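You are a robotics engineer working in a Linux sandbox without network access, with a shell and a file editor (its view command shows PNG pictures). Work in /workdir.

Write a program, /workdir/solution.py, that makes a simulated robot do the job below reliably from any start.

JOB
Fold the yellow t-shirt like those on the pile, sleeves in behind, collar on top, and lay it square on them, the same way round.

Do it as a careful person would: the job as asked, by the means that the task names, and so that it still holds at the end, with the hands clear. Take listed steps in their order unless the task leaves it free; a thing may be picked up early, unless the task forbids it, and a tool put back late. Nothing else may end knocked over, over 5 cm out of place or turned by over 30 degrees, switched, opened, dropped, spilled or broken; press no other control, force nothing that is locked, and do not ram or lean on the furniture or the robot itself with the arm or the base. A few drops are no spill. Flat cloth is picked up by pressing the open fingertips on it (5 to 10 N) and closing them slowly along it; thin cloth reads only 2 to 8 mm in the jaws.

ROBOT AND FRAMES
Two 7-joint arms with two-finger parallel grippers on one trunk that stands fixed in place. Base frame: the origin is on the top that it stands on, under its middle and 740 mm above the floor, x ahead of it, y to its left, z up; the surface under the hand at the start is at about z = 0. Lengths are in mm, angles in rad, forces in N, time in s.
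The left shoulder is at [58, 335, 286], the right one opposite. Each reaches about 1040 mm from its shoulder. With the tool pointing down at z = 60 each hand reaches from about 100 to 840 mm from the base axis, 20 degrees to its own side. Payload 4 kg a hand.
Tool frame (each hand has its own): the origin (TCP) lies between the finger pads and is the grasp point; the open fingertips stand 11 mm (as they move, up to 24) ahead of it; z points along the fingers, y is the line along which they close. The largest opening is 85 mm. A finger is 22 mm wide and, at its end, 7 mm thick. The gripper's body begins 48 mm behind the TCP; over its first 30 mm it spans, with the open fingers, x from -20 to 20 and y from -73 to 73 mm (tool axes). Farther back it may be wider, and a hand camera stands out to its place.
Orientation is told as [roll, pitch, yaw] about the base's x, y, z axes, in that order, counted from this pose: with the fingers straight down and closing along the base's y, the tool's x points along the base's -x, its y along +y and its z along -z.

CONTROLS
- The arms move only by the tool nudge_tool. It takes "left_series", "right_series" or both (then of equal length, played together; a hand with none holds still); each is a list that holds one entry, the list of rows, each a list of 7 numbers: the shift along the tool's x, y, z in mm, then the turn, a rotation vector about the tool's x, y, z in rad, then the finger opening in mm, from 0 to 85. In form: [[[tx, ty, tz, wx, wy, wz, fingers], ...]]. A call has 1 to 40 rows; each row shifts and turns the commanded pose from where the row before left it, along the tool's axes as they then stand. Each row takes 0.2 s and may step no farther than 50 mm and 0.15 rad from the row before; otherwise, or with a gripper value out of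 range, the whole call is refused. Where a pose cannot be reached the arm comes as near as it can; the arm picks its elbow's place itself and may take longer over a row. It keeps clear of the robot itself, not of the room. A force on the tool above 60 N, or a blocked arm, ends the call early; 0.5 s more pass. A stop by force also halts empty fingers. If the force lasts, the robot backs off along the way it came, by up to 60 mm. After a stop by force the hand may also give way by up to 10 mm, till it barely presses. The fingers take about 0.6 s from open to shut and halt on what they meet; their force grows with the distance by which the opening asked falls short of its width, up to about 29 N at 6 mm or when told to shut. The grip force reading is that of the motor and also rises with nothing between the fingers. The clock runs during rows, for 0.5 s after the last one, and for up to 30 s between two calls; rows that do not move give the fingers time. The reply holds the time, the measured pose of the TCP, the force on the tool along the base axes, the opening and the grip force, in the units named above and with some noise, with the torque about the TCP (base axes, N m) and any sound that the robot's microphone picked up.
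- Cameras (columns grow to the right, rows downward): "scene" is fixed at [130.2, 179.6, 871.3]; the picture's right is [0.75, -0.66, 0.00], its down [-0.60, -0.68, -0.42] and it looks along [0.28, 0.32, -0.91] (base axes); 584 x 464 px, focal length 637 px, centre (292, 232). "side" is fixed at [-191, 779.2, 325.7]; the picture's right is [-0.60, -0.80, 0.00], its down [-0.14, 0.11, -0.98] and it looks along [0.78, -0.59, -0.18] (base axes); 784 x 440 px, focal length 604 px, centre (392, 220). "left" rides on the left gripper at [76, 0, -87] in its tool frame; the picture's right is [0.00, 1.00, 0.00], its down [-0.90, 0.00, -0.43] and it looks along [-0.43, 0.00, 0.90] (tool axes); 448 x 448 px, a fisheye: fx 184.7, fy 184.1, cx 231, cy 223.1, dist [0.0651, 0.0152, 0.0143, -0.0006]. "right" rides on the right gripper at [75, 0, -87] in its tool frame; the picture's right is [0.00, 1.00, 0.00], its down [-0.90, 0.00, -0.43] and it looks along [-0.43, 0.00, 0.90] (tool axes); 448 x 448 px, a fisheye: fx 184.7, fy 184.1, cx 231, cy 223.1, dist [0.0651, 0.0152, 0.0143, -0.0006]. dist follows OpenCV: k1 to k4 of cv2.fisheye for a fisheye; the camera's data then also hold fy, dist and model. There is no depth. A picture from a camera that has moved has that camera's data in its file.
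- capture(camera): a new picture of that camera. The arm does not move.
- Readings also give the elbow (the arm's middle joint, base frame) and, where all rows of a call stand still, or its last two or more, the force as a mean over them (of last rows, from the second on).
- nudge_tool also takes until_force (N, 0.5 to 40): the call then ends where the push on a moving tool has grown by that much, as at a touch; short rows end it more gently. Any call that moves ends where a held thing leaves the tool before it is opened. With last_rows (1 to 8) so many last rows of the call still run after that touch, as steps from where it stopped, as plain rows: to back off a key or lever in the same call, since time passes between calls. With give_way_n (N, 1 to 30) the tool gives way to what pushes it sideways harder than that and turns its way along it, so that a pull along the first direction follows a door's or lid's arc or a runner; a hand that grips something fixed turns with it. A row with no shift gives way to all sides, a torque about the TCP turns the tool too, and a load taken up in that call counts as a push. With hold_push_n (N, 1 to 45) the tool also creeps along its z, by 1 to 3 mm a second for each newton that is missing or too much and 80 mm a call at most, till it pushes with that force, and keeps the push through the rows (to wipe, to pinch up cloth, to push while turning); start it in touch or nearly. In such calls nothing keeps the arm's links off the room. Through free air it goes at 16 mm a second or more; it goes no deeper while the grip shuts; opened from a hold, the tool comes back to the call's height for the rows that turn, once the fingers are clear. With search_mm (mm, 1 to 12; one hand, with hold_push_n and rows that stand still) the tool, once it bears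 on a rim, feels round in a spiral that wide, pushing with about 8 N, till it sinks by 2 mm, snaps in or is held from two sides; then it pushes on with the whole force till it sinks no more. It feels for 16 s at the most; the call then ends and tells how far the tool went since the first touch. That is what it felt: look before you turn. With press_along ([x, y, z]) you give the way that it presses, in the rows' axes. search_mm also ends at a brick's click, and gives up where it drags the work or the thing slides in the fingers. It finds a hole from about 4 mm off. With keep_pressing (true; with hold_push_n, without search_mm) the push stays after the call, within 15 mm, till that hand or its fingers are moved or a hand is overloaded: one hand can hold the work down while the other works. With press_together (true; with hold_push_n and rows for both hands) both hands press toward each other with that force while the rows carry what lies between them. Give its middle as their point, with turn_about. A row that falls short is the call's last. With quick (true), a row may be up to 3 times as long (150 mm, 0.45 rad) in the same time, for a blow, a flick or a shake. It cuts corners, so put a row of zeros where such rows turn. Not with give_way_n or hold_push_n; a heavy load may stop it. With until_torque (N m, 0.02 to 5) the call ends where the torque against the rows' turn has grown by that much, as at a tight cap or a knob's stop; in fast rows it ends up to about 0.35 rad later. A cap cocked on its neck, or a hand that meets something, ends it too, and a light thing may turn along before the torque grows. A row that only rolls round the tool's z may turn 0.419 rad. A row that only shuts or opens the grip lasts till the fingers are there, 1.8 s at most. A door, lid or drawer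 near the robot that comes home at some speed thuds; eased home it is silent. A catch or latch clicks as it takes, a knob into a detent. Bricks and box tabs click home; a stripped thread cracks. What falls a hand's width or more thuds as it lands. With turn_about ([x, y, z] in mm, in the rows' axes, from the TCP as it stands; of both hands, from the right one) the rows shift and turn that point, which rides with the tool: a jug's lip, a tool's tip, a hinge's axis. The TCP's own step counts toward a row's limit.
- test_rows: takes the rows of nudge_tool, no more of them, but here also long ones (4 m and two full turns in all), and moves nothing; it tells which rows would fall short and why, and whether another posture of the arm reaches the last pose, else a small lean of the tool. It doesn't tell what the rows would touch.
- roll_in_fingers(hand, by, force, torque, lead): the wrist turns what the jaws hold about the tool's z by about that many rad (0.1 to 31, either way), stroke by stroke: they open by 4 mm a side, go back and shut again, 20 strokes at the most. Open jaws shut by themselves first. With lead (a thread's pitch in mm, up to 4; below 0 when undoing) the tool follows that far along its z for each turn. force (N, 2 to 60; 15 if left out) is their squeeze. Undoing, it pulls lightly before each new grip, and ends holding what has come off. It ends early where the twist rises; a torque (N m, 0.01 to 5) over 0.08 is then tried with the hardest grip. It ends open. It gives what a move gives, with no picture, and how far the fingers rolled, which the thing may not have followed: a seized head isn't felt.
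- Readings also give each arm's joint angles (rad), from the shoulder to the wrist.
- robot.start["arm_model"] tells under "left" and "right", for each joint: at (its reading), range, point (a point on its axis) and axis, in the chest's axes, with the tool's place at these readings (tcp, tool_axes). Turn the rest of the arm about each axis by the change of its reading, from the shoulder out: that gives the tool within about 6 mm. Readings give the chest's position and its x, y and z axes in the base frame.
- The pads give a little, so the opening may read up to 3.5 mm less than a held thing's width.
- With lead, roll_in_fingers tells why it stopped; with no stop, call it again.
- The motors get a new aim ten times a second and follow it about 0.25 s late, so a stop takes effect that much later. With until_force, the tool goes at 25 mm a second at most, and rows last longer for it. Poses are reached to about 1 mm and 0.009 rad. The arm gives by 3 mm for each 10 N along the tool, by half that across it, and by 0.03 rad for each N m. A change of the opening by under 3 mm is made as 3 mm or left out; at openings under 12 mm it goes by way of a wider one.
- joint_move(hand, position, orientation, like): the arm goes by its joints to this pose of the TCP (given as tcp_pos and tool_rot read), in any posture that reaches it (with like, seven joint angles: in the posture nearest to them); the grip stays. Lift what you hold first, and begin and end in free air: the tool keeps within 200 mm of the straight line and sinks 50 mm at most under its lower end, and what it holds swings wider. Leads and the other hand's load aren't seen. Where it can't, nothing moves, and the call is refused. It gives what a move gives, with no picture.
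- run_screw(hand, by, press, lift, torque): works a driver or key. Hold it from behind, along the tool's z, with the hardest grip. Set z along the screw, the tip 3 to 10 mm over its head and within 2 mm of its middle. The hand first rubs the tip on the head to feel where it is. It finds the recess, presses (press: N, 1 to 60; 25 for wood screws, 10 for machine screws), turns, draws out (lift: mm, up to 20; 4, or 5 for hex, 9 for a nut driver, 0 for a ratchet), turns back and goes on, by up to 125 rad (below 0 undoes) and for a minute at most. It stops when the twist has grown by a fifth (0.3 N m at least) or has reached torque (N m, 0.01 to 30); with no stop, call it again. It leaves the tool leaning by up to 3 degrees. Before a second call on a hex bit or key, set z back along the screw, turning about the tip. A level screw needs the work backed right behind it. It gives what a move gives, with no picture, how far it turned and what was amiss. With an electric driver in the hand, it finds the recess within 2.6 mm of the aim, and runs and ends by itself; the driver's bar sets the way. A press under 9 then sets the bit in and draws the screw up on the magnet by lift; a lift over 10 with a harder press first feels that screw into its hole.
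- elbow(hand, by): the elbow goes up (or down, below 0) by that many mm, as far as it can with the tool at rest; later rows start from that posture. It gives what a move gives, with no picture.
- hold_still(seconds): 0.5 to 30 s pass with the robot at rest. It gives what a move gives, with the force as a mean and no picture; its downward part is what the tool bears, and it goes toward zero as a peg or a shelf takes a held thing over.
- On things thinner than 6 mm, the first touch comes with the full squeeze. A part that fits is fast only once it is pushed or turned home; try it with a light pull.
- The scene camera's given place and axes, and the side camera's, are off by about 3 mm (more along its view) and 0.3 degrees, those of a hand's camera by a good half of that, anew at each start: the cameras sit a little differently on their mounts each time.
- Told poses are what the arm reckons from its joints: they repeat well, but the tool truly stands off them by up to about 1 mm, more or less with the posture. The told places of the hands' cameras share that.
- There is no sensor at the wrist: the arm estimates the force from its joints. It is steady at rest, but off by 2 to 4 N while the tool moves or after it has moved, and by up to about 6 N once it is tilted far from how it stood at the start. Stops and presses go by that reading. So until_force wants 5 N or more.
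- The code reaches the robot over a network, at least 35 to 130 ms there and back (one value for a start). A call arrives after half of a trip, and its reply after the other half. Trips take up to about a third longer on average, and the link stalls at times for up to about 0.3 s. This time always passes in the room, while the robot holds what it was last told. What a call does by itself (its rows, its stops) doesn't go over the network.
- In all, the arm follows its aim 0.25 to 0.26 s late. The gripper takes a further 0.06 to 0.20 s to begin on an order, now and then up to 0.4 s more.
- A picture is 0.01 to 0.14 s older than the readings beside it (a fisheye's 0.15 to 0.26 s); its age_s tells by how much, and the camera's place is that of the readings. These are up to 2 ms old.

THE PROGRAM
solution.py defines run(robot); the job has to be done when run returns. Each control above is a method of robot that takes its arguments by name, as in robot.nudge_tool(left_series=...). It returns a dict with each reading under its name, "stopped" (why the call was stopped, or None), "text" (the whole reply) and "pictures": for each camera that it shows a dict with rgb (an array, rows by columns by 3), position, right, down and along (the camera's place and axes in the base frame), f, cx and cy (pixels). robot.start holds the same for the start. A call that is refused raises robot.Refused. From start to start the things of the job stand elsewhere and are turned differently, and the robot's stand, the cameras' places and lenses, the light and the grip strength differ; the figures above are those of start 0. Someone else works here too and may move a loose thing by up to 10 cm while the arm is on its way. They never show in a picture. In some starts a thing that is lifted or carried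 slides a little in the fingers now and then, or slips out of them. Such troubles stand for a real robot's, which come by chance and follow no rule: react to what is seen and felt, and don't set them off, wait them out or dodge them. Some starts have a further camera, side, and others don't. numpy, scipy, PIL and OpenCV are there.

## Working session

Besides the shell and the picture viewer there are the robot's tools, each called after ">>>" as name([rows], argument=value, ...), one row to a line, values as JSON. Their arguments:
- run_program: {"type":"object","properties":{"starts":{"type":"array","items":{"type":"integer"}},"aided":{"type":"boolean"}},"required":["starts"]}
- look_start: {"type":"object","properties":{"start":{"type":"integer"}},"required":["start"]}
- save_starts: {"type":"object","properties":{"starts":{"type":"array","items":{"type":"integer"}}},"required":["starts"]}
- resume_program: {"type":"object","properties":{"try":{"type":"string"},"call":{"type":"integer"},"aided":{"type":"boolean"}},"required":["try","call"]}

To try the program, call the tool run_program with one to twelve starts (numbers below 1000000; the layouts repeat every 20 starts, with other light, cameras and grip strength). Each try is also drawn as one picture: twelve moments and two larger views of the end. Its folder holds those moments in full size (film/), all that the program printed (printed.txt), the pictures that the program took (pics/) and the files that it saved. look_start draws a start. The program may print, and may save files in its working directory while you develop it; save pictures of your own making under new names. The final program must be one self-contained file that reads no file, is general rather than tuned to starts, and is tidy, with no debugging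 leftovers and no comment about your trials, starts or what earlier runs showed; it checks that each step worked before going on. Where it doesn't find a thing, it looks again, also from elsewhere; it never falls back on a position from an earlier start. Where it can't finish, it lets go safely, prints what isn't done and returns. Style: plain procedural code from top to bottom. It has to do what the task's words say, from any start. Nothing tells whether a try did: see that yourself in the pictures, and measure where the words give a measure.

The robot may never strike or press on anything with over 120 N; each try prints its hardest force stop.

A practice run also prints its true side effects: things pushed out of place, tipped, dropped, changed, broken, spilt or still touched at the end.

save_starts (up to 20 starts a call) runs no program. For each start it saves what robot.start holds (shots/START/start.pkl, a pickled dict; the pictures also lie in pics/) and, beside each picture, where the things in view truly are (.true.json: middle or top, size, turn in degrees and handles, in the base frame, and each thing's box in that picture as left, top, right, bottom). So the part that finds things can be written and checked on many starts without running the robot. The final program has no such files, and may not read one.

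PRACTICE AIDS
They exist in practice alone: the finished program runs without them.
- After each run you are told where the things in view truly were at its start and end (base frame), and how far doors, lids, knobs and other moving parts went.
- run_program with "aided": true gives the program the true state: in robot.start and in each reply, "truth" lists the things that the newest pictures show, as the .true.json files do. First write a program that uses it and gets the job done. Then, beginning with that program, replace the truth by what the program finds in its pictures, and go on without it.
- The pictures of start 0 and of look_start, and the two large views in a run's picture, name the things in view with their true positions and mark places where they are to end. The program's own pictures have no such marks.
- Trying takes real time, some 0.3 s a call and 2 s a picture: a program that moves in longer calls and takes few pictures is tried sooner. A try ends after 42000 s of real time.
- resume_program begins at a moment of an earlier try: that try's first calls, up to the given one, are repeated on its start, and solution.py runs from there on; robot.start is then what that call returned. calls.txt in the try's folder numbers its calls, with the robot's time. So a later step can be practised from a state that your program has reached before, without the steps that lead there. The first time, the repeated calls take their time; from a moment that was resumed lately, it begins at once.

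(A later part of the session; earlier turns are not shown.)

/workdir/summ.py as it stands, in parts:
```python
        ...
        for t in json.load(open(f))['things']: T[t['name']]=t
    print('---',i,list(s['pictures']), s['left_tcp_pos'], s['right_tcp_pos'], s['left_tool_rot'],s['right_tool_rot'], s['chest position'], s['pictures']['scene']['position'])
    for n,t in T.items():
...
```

View /workdir/pics/m_scene0.png

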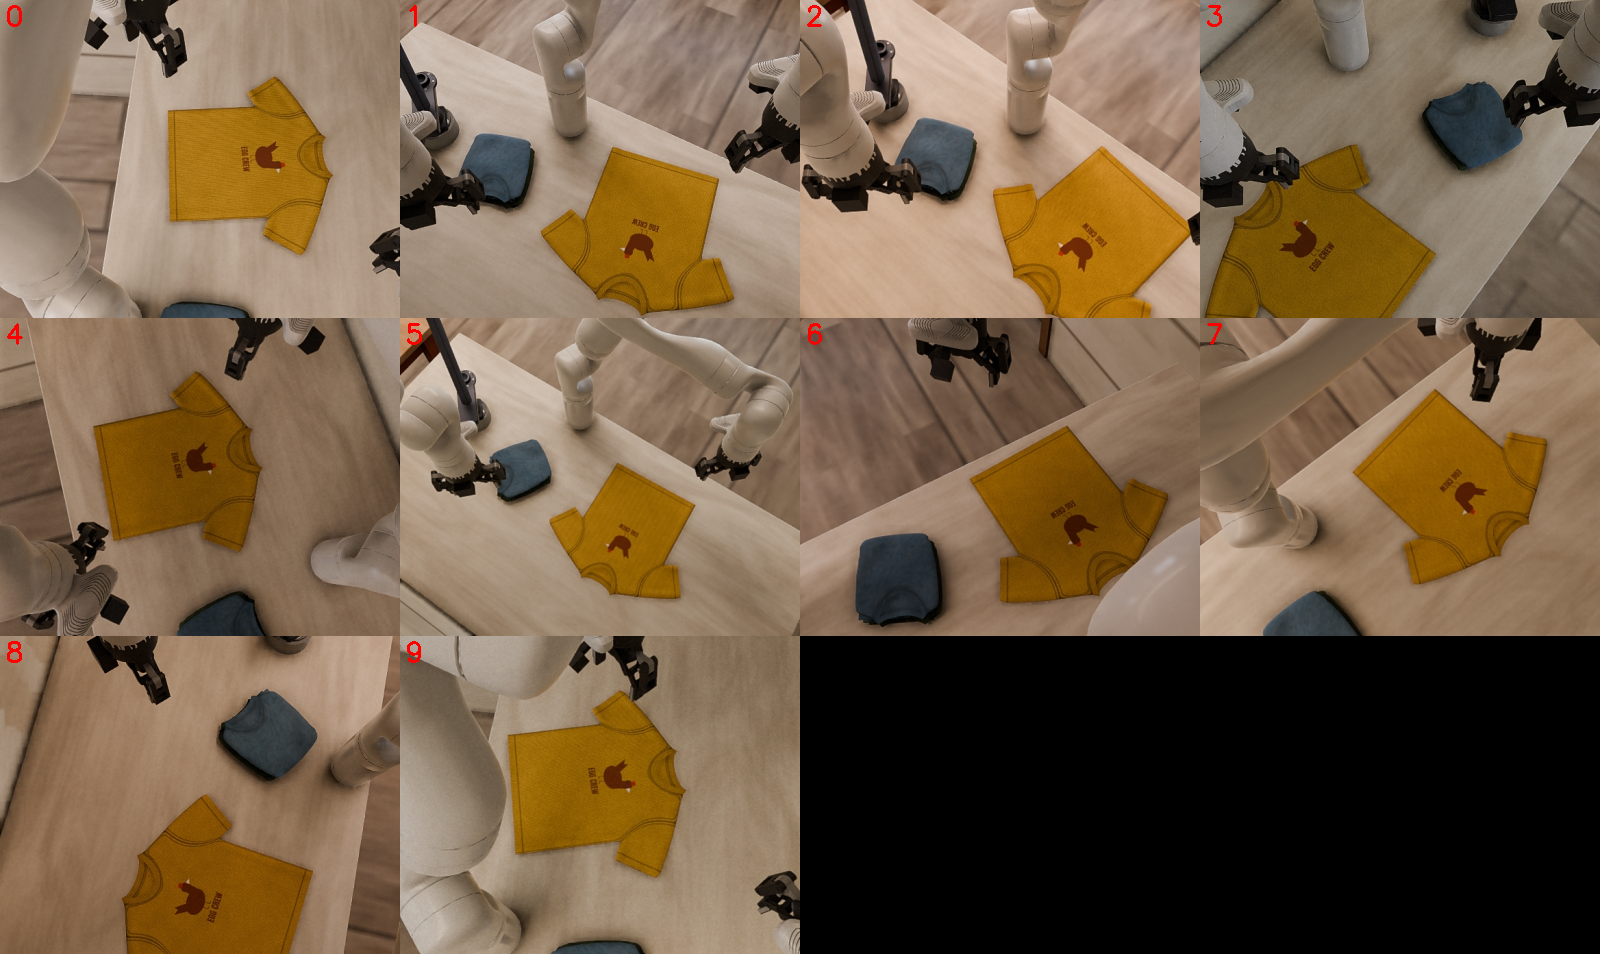

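View /workdir/pics/m_scene1.png

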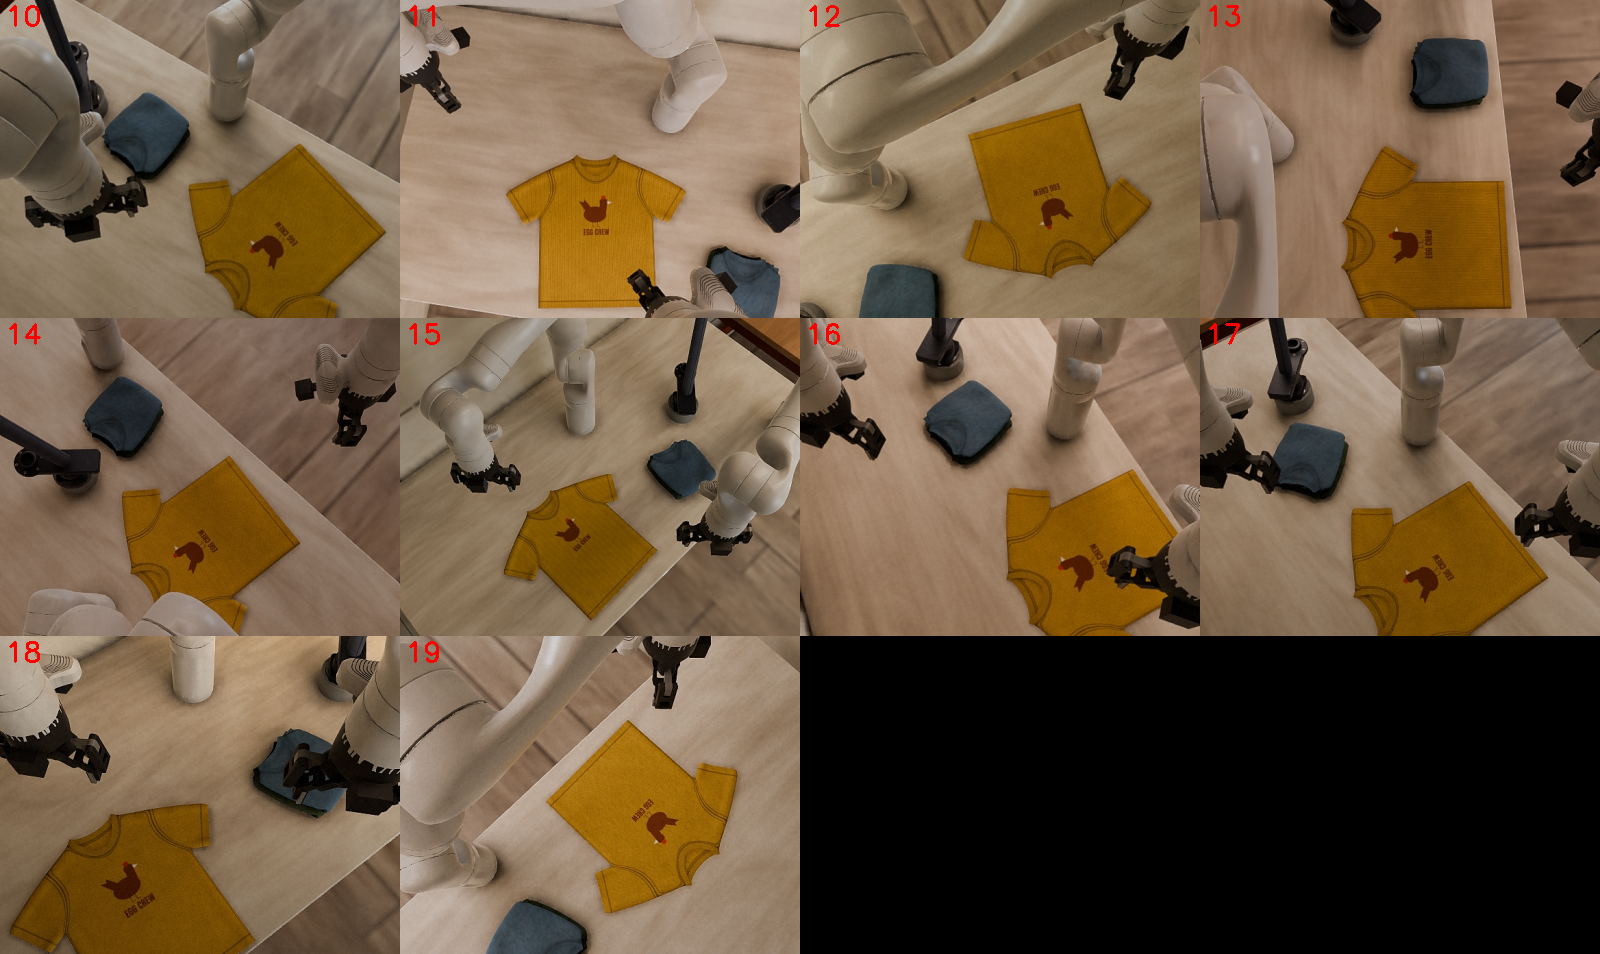

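View /workdir/pics/m_right0.png

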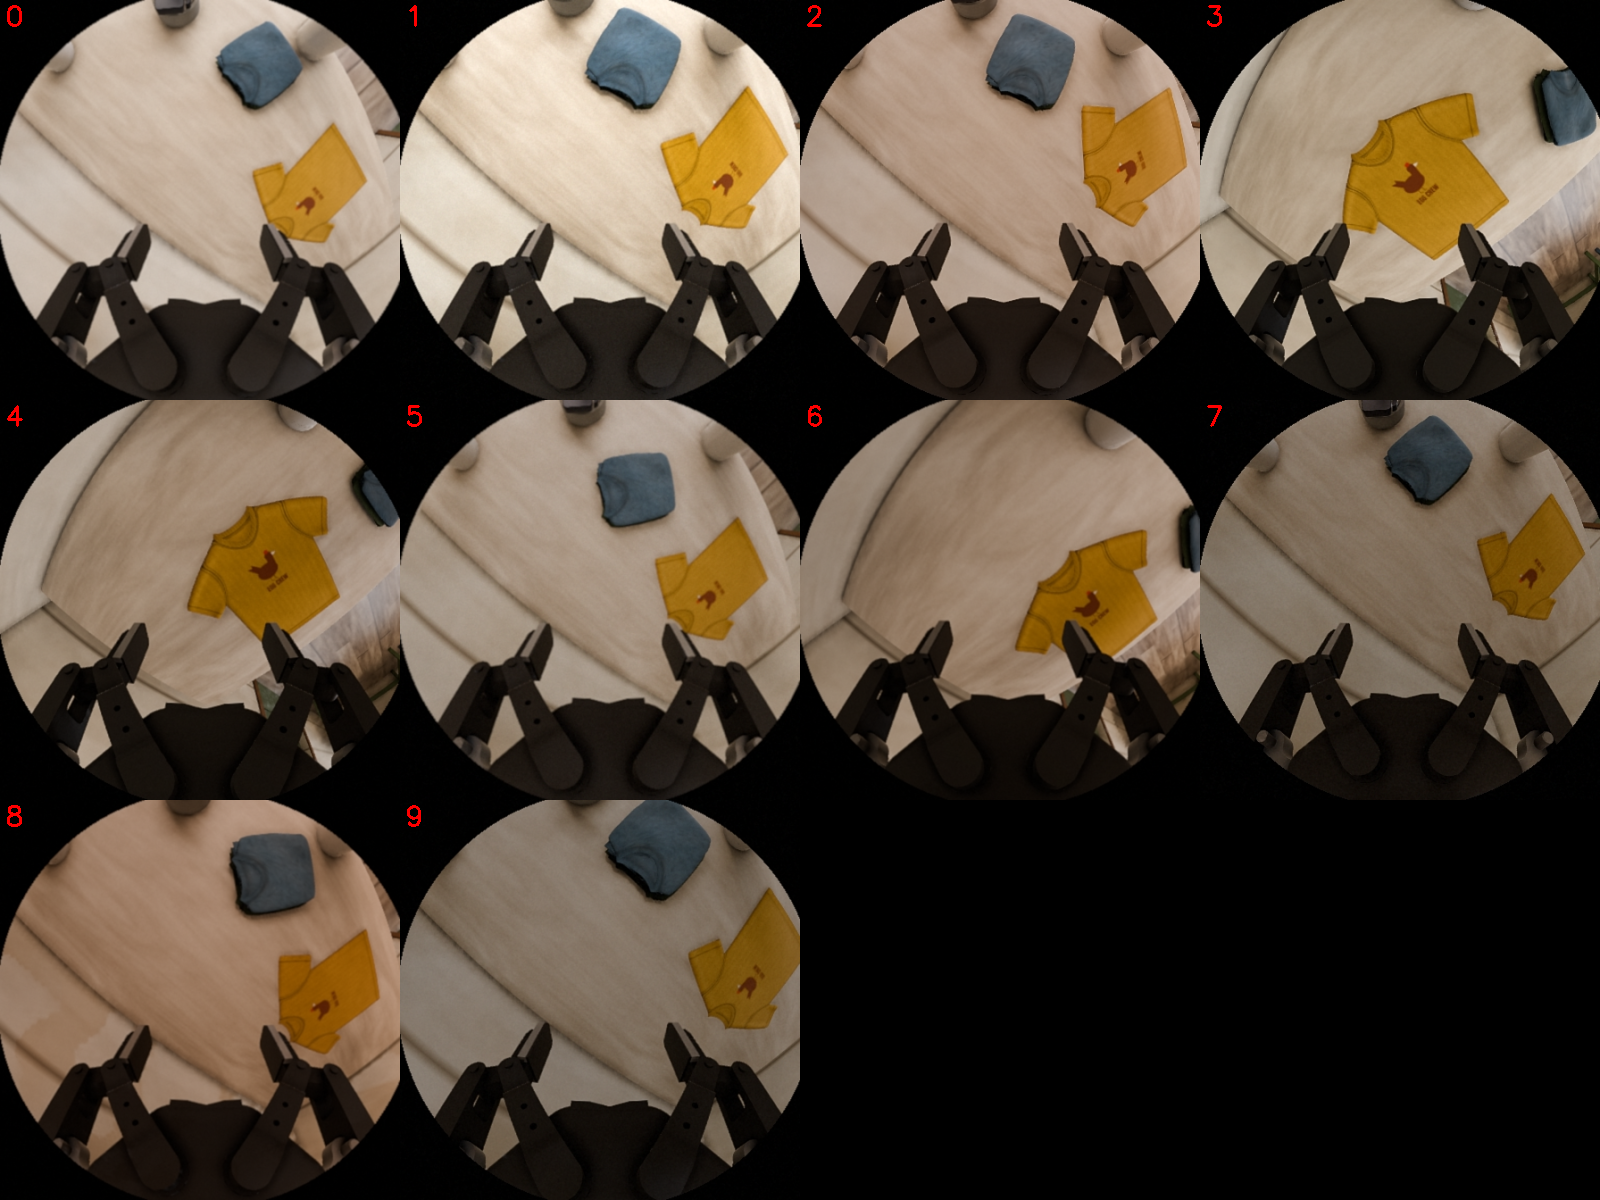

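View /workdir/pics/m_left1.png

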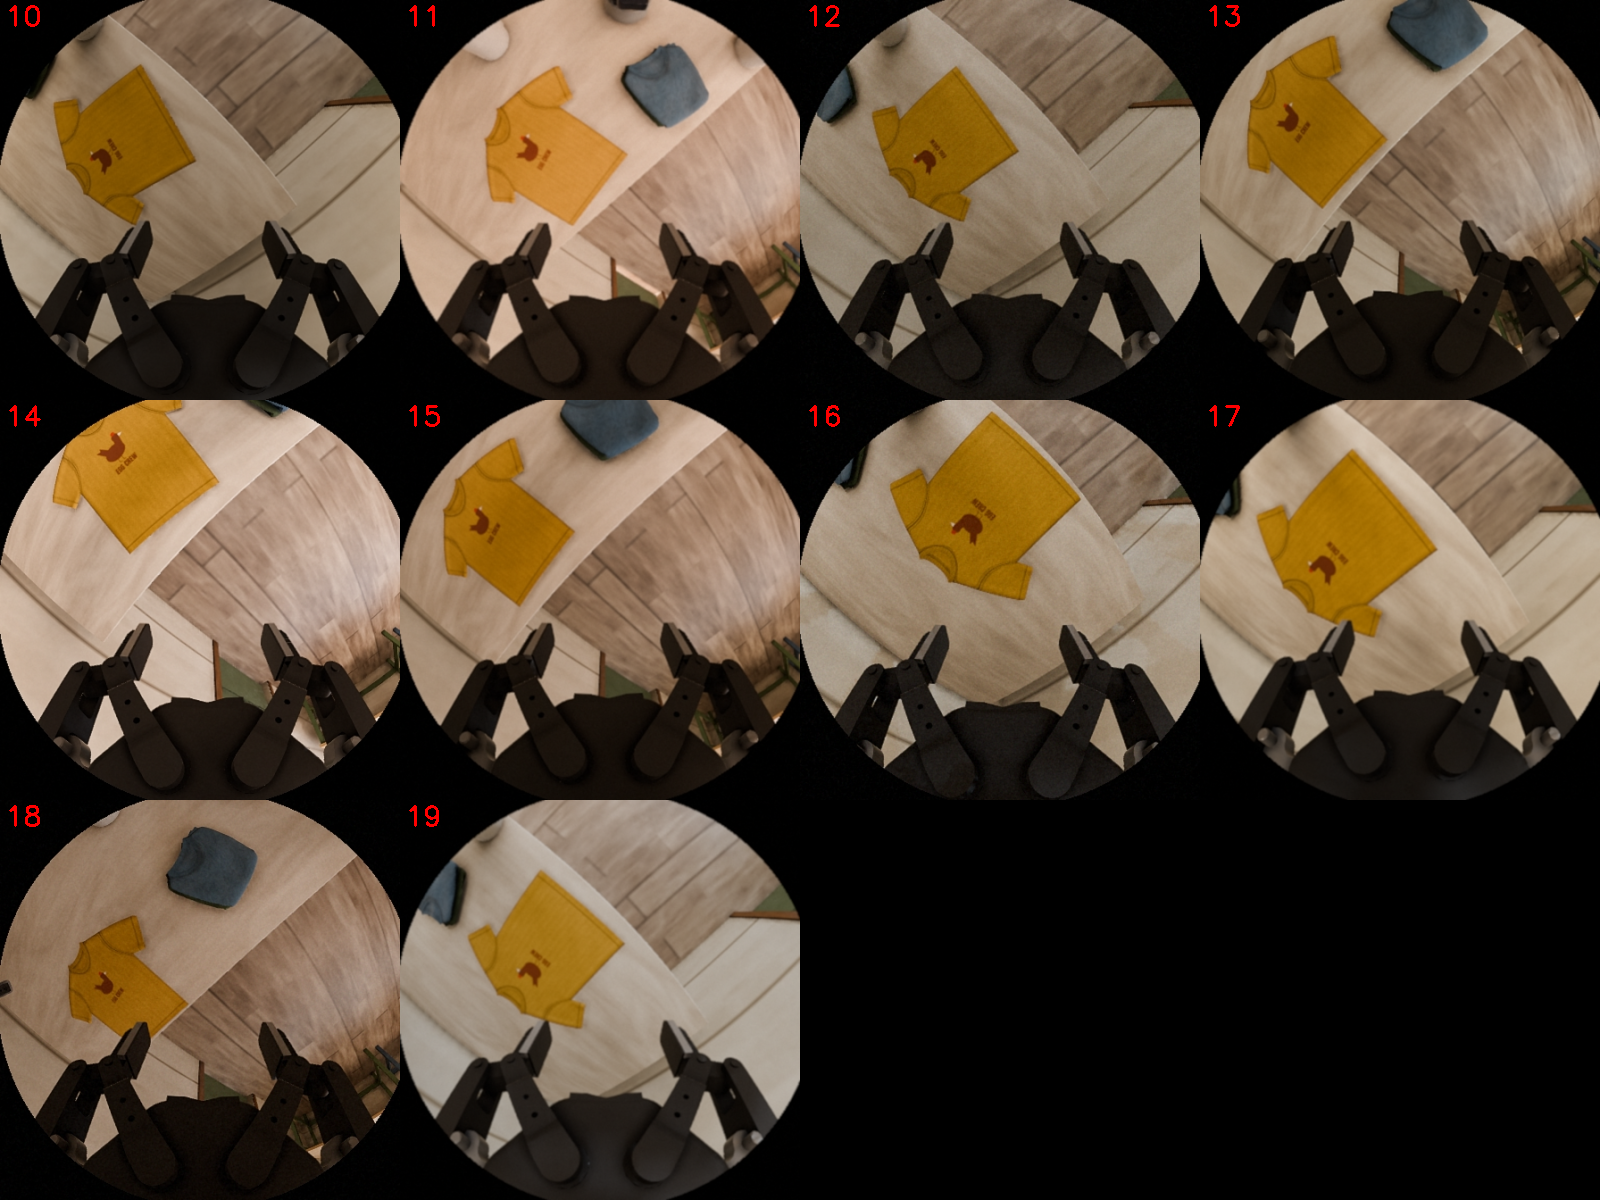

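```bash
cd /workdir; mkdir -p dev; cat > dev/vis.py <<'E'
import numpy as np, cv2, pickle, json, glob
def project(pic, P):
    P=np.asarray(P,float)
    d=P-np.asarray(pic['position'],float)
    x=d@np.asarray(pic['right'],float); y=d@np.asarray(pic['down'],float); z=d@np.asarray(pic['along'],float)
    if pic.get('model')=='fisheye':
        r=np.hypot(x,y); th=np.arctan2(r,z); k=pic['dist']
        td=th*(1+k[0]*th**2+k[1]*th**4+k[2]*th**6+k[3]*th**8)
        s=td/np.maximum(r,1e-9)
        u=pic['cx']+pic['f']*x*s; v=pic['cy']+pic.get('fy',pic['f'])*y*s
        ok=th<1.3
    else:
        ok=z>1
        zz=np.where(ok,z,1)
        u=pic['cx']+pic['f']*x/zz; v=pic['cy']+pic.get('fy',pic['f'])*y/zz
    return np.where(ok,u,-1e3),np.where(ok,v,-1e3)
def ortho(pic, origin, ex, ey, w, h, mm=1.0, z=0.0):
    """image col along ex, row along ey; origin at centre"""
    a=(np.arange(w)-w/2)*mm; b=(np.arange(h)-h/2)*mm
    A,B=np.meshgrid(a,b)
    P=np.zeros((h,w,3)); P[...,0]=origin[0]+A*ex[0]+B*ey[0]; P[...,1]=origin[1]+A*ex[1]+B*ey[1]; P[...,2]=z
    u,v=project(pic,P)
    return cv2.remap(pic['rgb'],u.astype(np.float32),v.astype(np.float32),cv2.INTER_LINEAR)
def load(i):
    return pickle.load(open(f'/workdir/shots/{i}/start.pkl','rb'))
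def truth(i):
    T={}
    for f in glob.glob(f'/workdir/shots/{i}/pics/*.true.json'):
        for t in json.load(open(f))['things']: T[t['name']]=t
    return T
def loadpic(png):
    p=json.load(open(png[:-4]+'.json'))
    p['rgb']=cv2.imread(png)[:,:,::-1].copy()
    return p
E
cat > dev/maps.py <<'E'
from vis import *
for part in range(2):
    ims=[]
    for i in range(part*10,part*10+10):
        s=load(i)
        acc=[]
        for c in ['scene','left','right']:
            p=s['pictures'][c]
            p=dict(p); rgb=p['rgb'].astype(float); 
            if c!='scene': rgb[250:]*=0
            p['rgb']=rgb.astype(np.uint8)
            o=ortho(p,(400,0),(0,-1),(-1,0),500,400,3.4)
            acc.append(o)
        acc=np.array(acc)
        out=acc[0].copy()
        for k in (1,2):
            m=out.max(2)<40
            out[m]=acc[k][m]
        out=out[:,:,::-1].copy()
        for (x,y) in [(0,0),(60,330),(60,-330)]:
            cv2.circle(out,(int(250-y/3.4),int(200-(x-400)/3.4)),int(47/3.4),(0,0,255),1)
        cv2.putText(out,str(i),(5,25),0,0.9,(0,0,255),2)
        ims.append(out)
    ims+=[np.zeros_like(ims[0])]*2
    cv2.imwrite(f'/workdir/pics/map{part}.png',np.vstack([np.hstack(ims[r*4:r*4+4]) for r in range(3)]))
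s=load(11)
T=truth(11)['yellow t-shirt']; c=np.array(T['centre'][:2]); n=np.array(T['neck'][:2]); u=(n-c)/np.linalg.norm(n-c)
o=ortho(s['pictures']['scene'],c,(u[1],-u[0]),-u,1000,900,0.5,3)[:,:,::-1].copy()
for k in range(-250,251,50):
    cv2.line(o,(500+2*k,0),(500+2*k,900),(255,255,255),1); cv2.putText(o,str(k),(500+2*k,15),0,0.5,(0,0,255),1)
    cv2.line(o,(0,450-2*k),(1000,450-2*k),(255,255,255),1); cv2.putText(o,str(k),(0,450-2*k),0,0.5,(0,0,255),1)
cv2.imwrite('/workdir/pics/shirt.png',o)
E
cd dev; python3 maps.py
```

```text
(no output)
```

View /workdir/pics/map0.png

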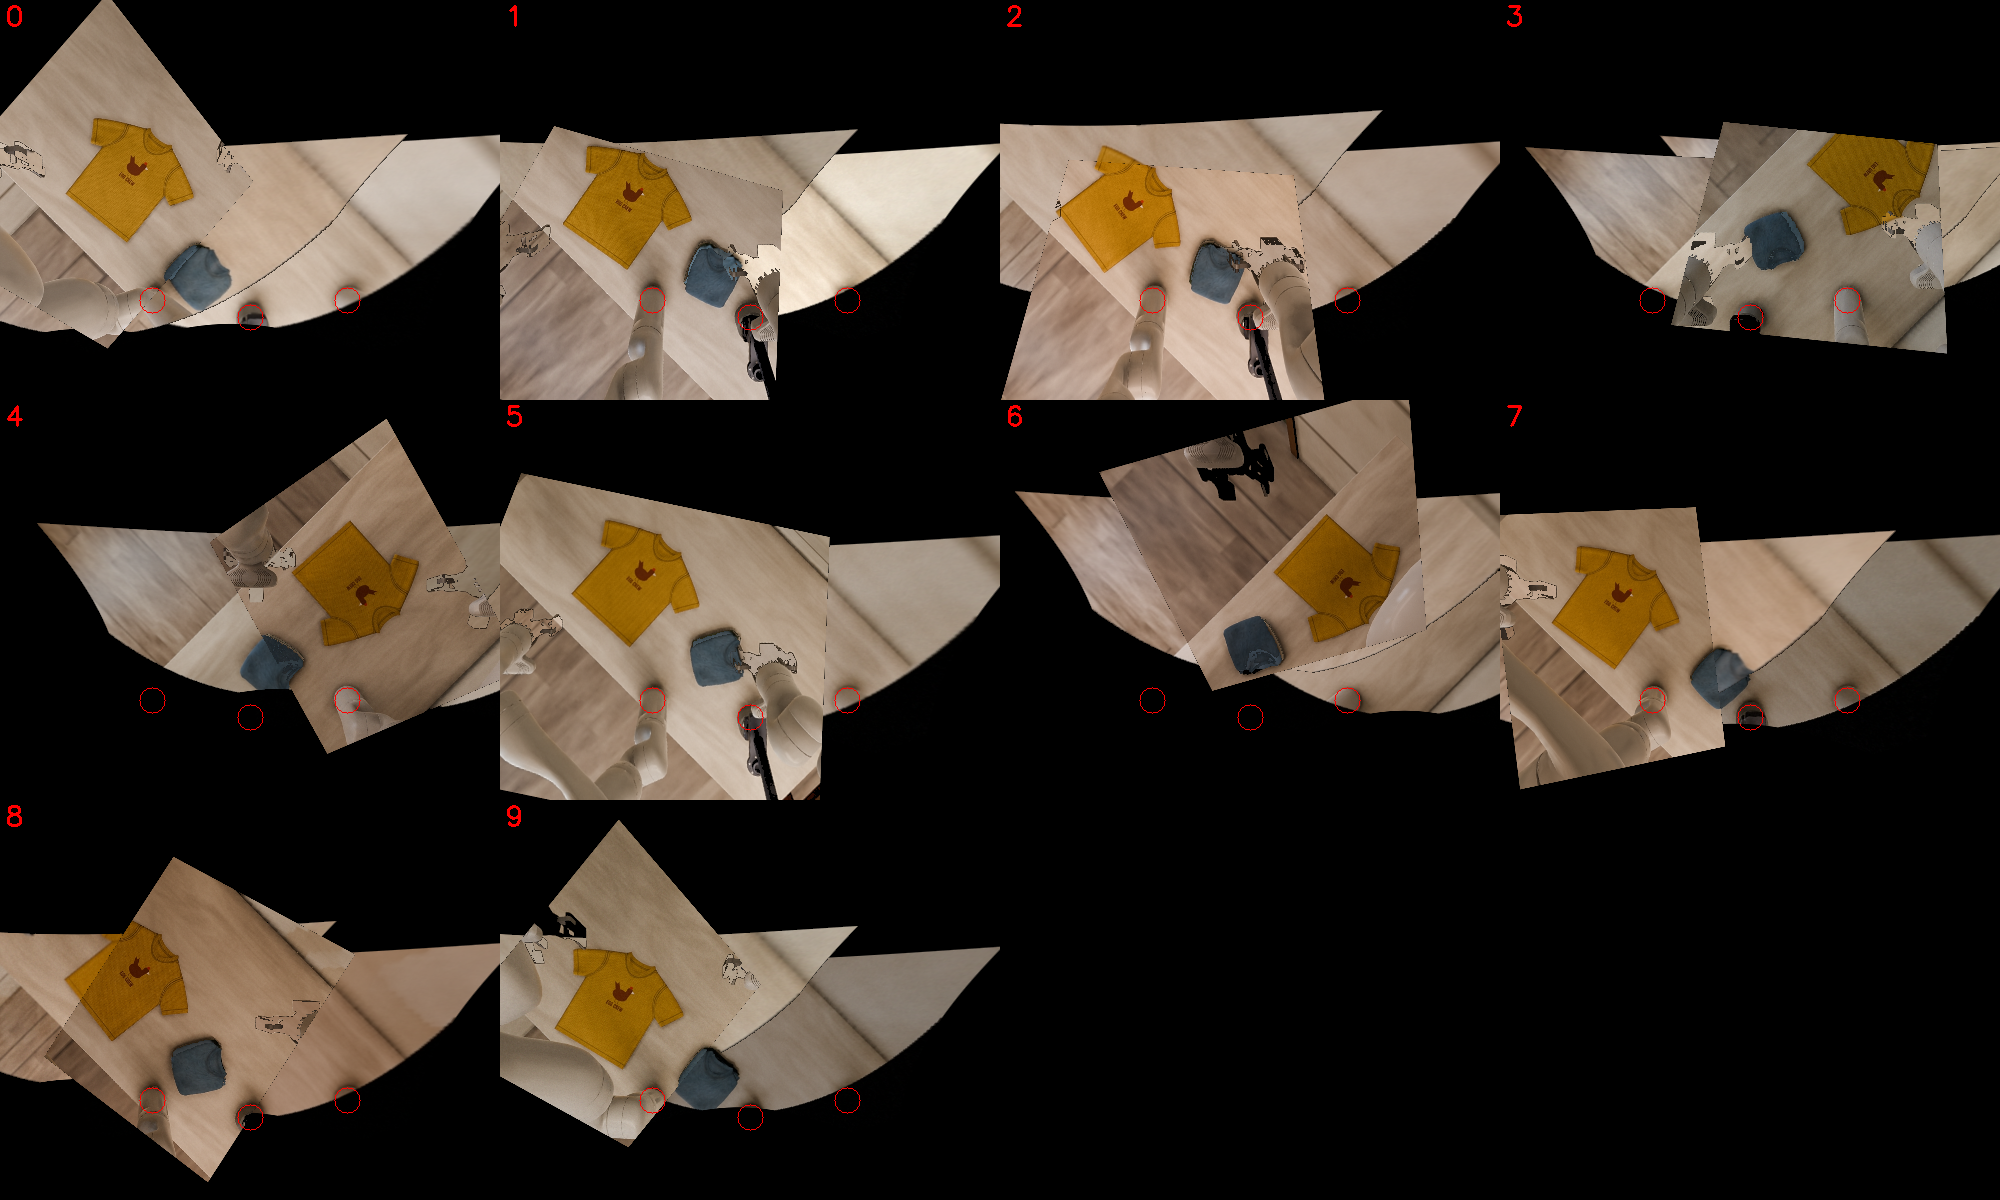

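View /workdir/pics/map1.png

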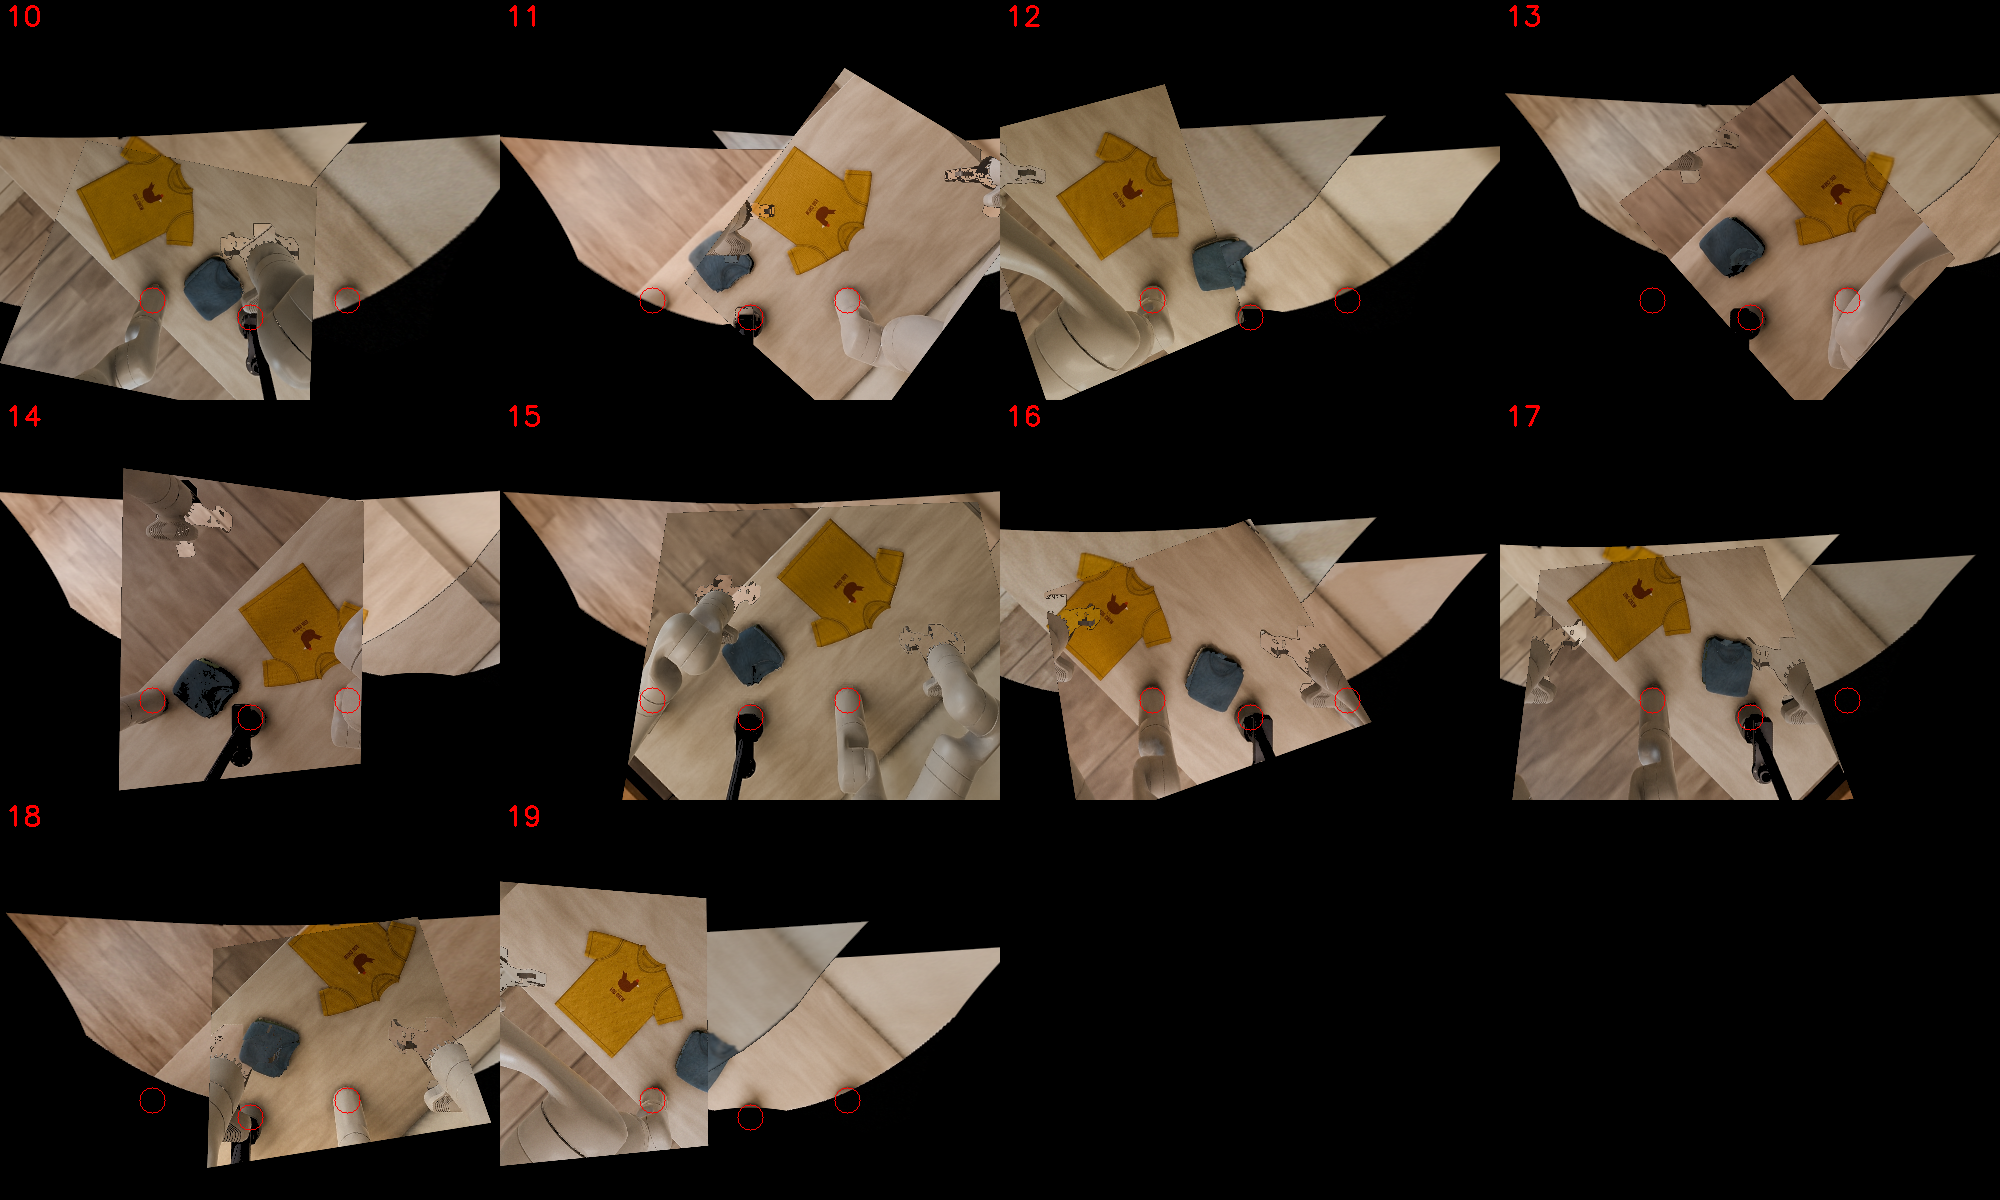

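View /workdir/pics/shirt.png

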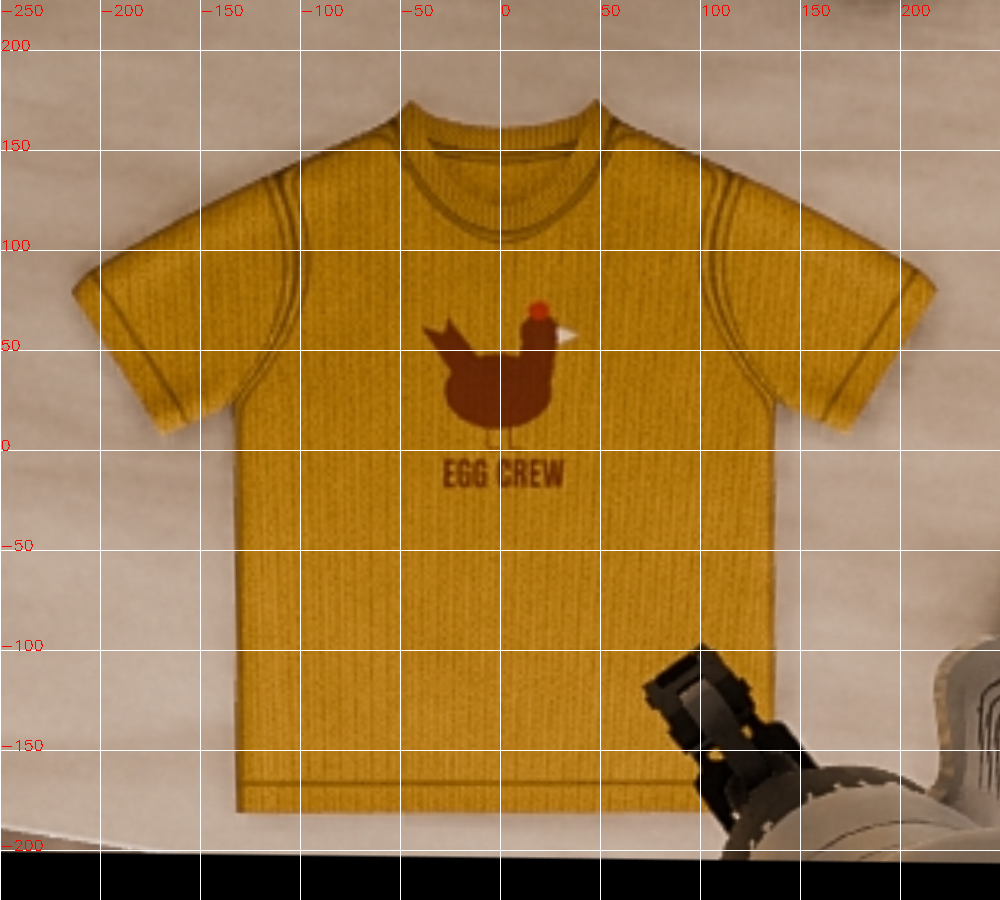

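```bash
cd /workdir; cat > dev/lib0.py <<'E'
import time
import numpy as np
import cv2
from scipy.spatial.transform import Rotation as Rot

DOWN = np.diag([-1.0, 1.0, -1.0])
S = {}

def rot_of(rpy):
    return Rot.from_euler('xyz', rpy).as_matrix() @ DOWN

def rpy_of(R):
    return Rot.from_matrix(R @ DOWN).as_euler('xyz')

def note(r, tag=''):
    S['r'] = r
    out = f"[{r['time_s']:.1f}] {tag} stop={r['stopped']} pics={list(r.get('pictures',{}))}"
    for h in ('left', 'right'):
        out += f"\n    {h} p={r[h+'_tcp_pos']} rot={r[h+'_tool_rot']} F={r[h+'_ft_force']} w={r[h+'_grip_width']} gf={r[h+'_grip_force']}"
    print(out)
    for t in r.get('truth', {}).get('things', []) if isinstance(r.get('truth'), dict) else r.get('truth', []):
        if 'yellow' in t['name']: print('    ', {k: v for k, v in t.items() if k not in ('box', 'name', 'corners')})
    return r

def pose(h):
    r = S['r']
    return np.array(r[h + '_tcp_pos'], float), rot_of(r[h + '_tool_rot'])

def rows_between(p0, R0, way):
    rows = []
    p, R = p0, R0
    for q, Q, g in way:
        rows.append([*(R.T @ (q - p)), *Rot.from_matrix(R.T @ Q).as_rotvec(), g])
        p, R = q, Q
    return [[float(x) for x in r] for r in rows]

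def line(p, R, q, Q, g, step=40, n=None, g0=None):
    w = Rot.from_matrix(R.T @ Q).as_rotvec()
    if n is None:
        n = max(1, int(np.ceil(max(np.linalg.norm(q - p) / step, np.linalg.norm(w) / 0.14))))
    return [(p + (q - p) * k / n, R @ Rot.from_rotvec(w * k / n).as_matrix(), g if g0 is None else g0 + (g - g0) * k / n) for k in range(1, n + 1)]

def go(robot, tag='', step=40, kw={}, **goals):
    ways = {}
    n = 1
    for h, (q, Q, g) in goals.items():
        p, R = pose(h)
        n = max(n, len(line(p, R, np.array(q, float), Q, g, step)))
    args = {}
    for h, (q, Q, g) in goals.items():
        p, R = pose(h)
        args[h + '_series'] = [rows_between(p, R, line(p, R, np.array(q, float), Q, g, n=n))]
    t = time.time()
    r = robot.nudge_tool(**args, **kw)
    return note(r, tag + f' real {time.time()-t:.1f}s')

def tool(yaw):
    return rot_of([0, 0, yaw])

def things(r):
    t = r['truth']
    if isinstance(t, dict): t = t['things']
    return {x['name']: x for x in t}
E
cat > dev/e1.py <<'E'
def run(robot):
    note(robot.start, 'start')
    print(robot.start['truth'])
    T = things(robot.start)['yellow t-shirt']
    c = np.array(T['centre'], float); c[2] = 0
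    u = np.array(T['neck'], float) - c; u[2] = 0; u /= np.linalg.norm(u)
    v = np.array([u[1], -u[0], 0])
    P = lambda x, y, z: c + x * v + y * u + np.array([0, 0, z])
    yaw = np.arctan2(v[1], v[0]) - np.pi / 2
    yaw = (yaw + np.pi / 2) % np.pi - np.pi / 2
    print('yaw', yaw)
    R = tool(yaw)
    r = go(robot, 'above', right=(P(81, 125, 50), R, 40), left=(P(81, -160, 50), R, 40))
    print(r['text'])
    r = go(robot, 'touch', step=5, kw=dict(until_force=6), right=(P(81, 125, 10), R, 40))
    print(r['text'])
    r = go(robot, 'touch', step=5, kw=dict(until_force=6), left=(P(81, -160, 10), R, 40))
    print(r['text'])
    rows = [[0, 0, 0, 0, 0, 0, g] for g in [40, 40, 40, 36, 32, 28, 24, 20, 16, 12, 8, 4, 0, 0, 0]]
    t = time.time()
    r = note(robot.nudge_tool(left_series=[rows], right_series=[rows], hold_push_n=7), 'pinch')
    print(r['text'], time.time() - t)
    robot.capture(camera='side')
    for z in (60, 150, 250, 350):
        r = go(robot, 'lift', step=20, right=(P(81, 125, z), R, 0), left=(P(81, -160, z), R, 0))
        t = time.time()
        r2 = robot.capture(camera='side')
        print(time.time() - t, list(r2))
    print(r2['text'])
    p, Rr = pose('left')
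    print(robot.test_rows(left_series=[[[-300, 0, 0, 0, 0, 0, 0], [-300, 0, 0, 0, 0, 0, 0], [-300, 0, 0, 0, 0, 0, 0]]]))
E
cat dev/lib0.py dev/e1.py > solution.py
```

```text
(no output)
```

>>> run_program(starts=[11], aided=true)

```text
start 11: the program ran to its end; ended at 17 s after 14 calls; force stops 0; side effects: none; picture: runs/002_start11/film.png
truly, at the start (base frame, mm): yellow t-shirt middle [372.0, -219.0, 2.0], its own corners (two of the hem, then the upper outer ends) [[588.0, -150.0, 2.0], [369.0, 8.0, 4.0], [151.0, -167.0, 3.0], [490.0, -412.0, 3.0]], the middle of its top edge [278.0, -349.0, 2.0], 100% lying open; folded blue t-shirt middle [199.0, 93.0, 30.0], turned 129.0 degrees; folded green t-shirt middle [191.0, 89.0, 10.0], turned 126.0 degrees
truly, at the end (base frame, mm): yellow t-shirt middle [371.0, -216.0, 2.0], its own corners (two of the hem, then the upper outer ends) [[586.0, -144.0, 2.0], [366.0, 8.0, 4.0], [151.0, -167.0, 3.0], [492.0, -408.0, 3.0]], the middle of its top edge [279.0, -348.0, 2.0], 100% lying open; folded blue t-shirt middle [199.0, 93.0, 30.0], turned 129.0 degrees; folded green t-shirt middle [191.0, 89.0, 10.0], turned 126.0 degrees
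l 4.6s stop=None pics=[]
    left p=[400.1, -41.5, 150.7] rot=[0.0, 0.002, 0.945] F=[-1.7, -0.1, -2.7] w=0.0 gf=19.8
    right p=[232.9, -272.9, 150.9] rot=[0.004, 0.005, 0.944] F=[-0.6, 0.0, 0.2] w=0.0 gf=20.2
     {'centre': [371.0, -216.0, 2.0], 'top_z': 8.0, 'own_corners': [[586.0, -144.0, 2.0], [366.0, 8.0, 4.0], [151.0, -167.0, 3.0], [492.0, -408.0, 3.0]], 'lies_open': 1.0, 'neck': [279.0, -348.0, 2.0]}
0.5875751972198486 ['stopped', 'text', 'taken', 'truth', 'pictures']
[15.6] lift real 1.4s stop=None pics=[]
    left p=[399.6, -41.4, 250.3] rot=[0.002, 0.002, 0.945] F=[-0.7, 0.5, -1.1] w=0.0 gf=20.2
    right p=[233.2, -273.0, 250.3] rot=[-0.004, -0.003, 0.944] F=[0.5, -0.2, -0.9] w=0.0 gf=20.4
     {'centre': [371.0, -216.0, 2.0], 'top_z': 8.0, 'own_corners': [[586.0, -144.0, 2.0], [366.0, 8.0, 4.0], [151.0, -167.0, 3.0], [492.0, -408.0, 3.0]], 'lies_open': 1.0, 'neck': [279.0, -348.0, 2.0]}
0.5574991703033447 ['stopped', 'text', 'taken', 'truth', 'pictures']
[17.3] lift real 1.4s stop=None pics=[]
    left p=[400.1, -42.2, 349.7] rot=[0.0, 0.002, 0.945] F=[-0.8, -0.4, -1.4] w=0.0 gf=20.2
    right p=[233.9, -274.1, 350.2] rot=[0.0, -0.005, 0.944] F=[0.6, 0.6, -1.2] w=0.0 gf=20.5
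     {'centre': [371.0, -216.0, 2.0], 'top_z': 8.0, 'own_corners': [[586.0, -144.0, 2.0], [366.0, 8.0, 4.0], [151.0, -167.0, 3.0], [492.0, -408.0, 3.0]], 'lies_open': 1.0, 'neck': [279.0, -348.0, 2.0]}
0.495316743850708 ['stopped', 'text', 'taken', 'truth', 'pictures']
taken
{'stopped': None, 'text': 'left hand would fall short: row 2, 3 (row 2: joint 6 at its end (1 is at the shoulder); short by 100.0 mm and 0.0 rad; no clear posture reaches the last pose from here)', 'left hand would fall short': 'row 2, 3 (row 2: joint 6 at its end (1 is at the shoulder); short by 100.0 mm and 0.0 rad; no clear posture reaches the last pose from here)', 'truth': [{'name': 'yellow t-shirt', 'centre': [371.0, -216.0, 2.0], 'corners': [[586.0, -144.0, 2.0], [366.0, 8.0, 4.0], [151.0, -167.0, 3.0], [492.0, -408.0, 3.0]], 'top_z': 8.0, 'own_corners': [[586.0, -144.0, 2.0], [366.0, 8.0, 4.0], [151.0, -167.0, 3.0], [492.0, -408.0, 3.0]], 'lies_open': 1.0, 'neck': [279.0, -348.0, 2.0]}, {'name': 'folded blue t-shirt', 'centre': [199.0, 93.0, 30.0], 'size': [163.0, 178.0, 20.0], 'yaw': 129.0, 'tilt': 0, 'foot_top_z': [20.0, 40.0]}, {'name': 'folded green t-shirt', 'centre': [191.0, 89.0, 10.0], 'size': [163.0, 178.0, 20.0], 'yaw': 126.0, 'tilt': 0, 'foot_top_z': [-2.0, 22.0]}], 'pictures': {}}
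```

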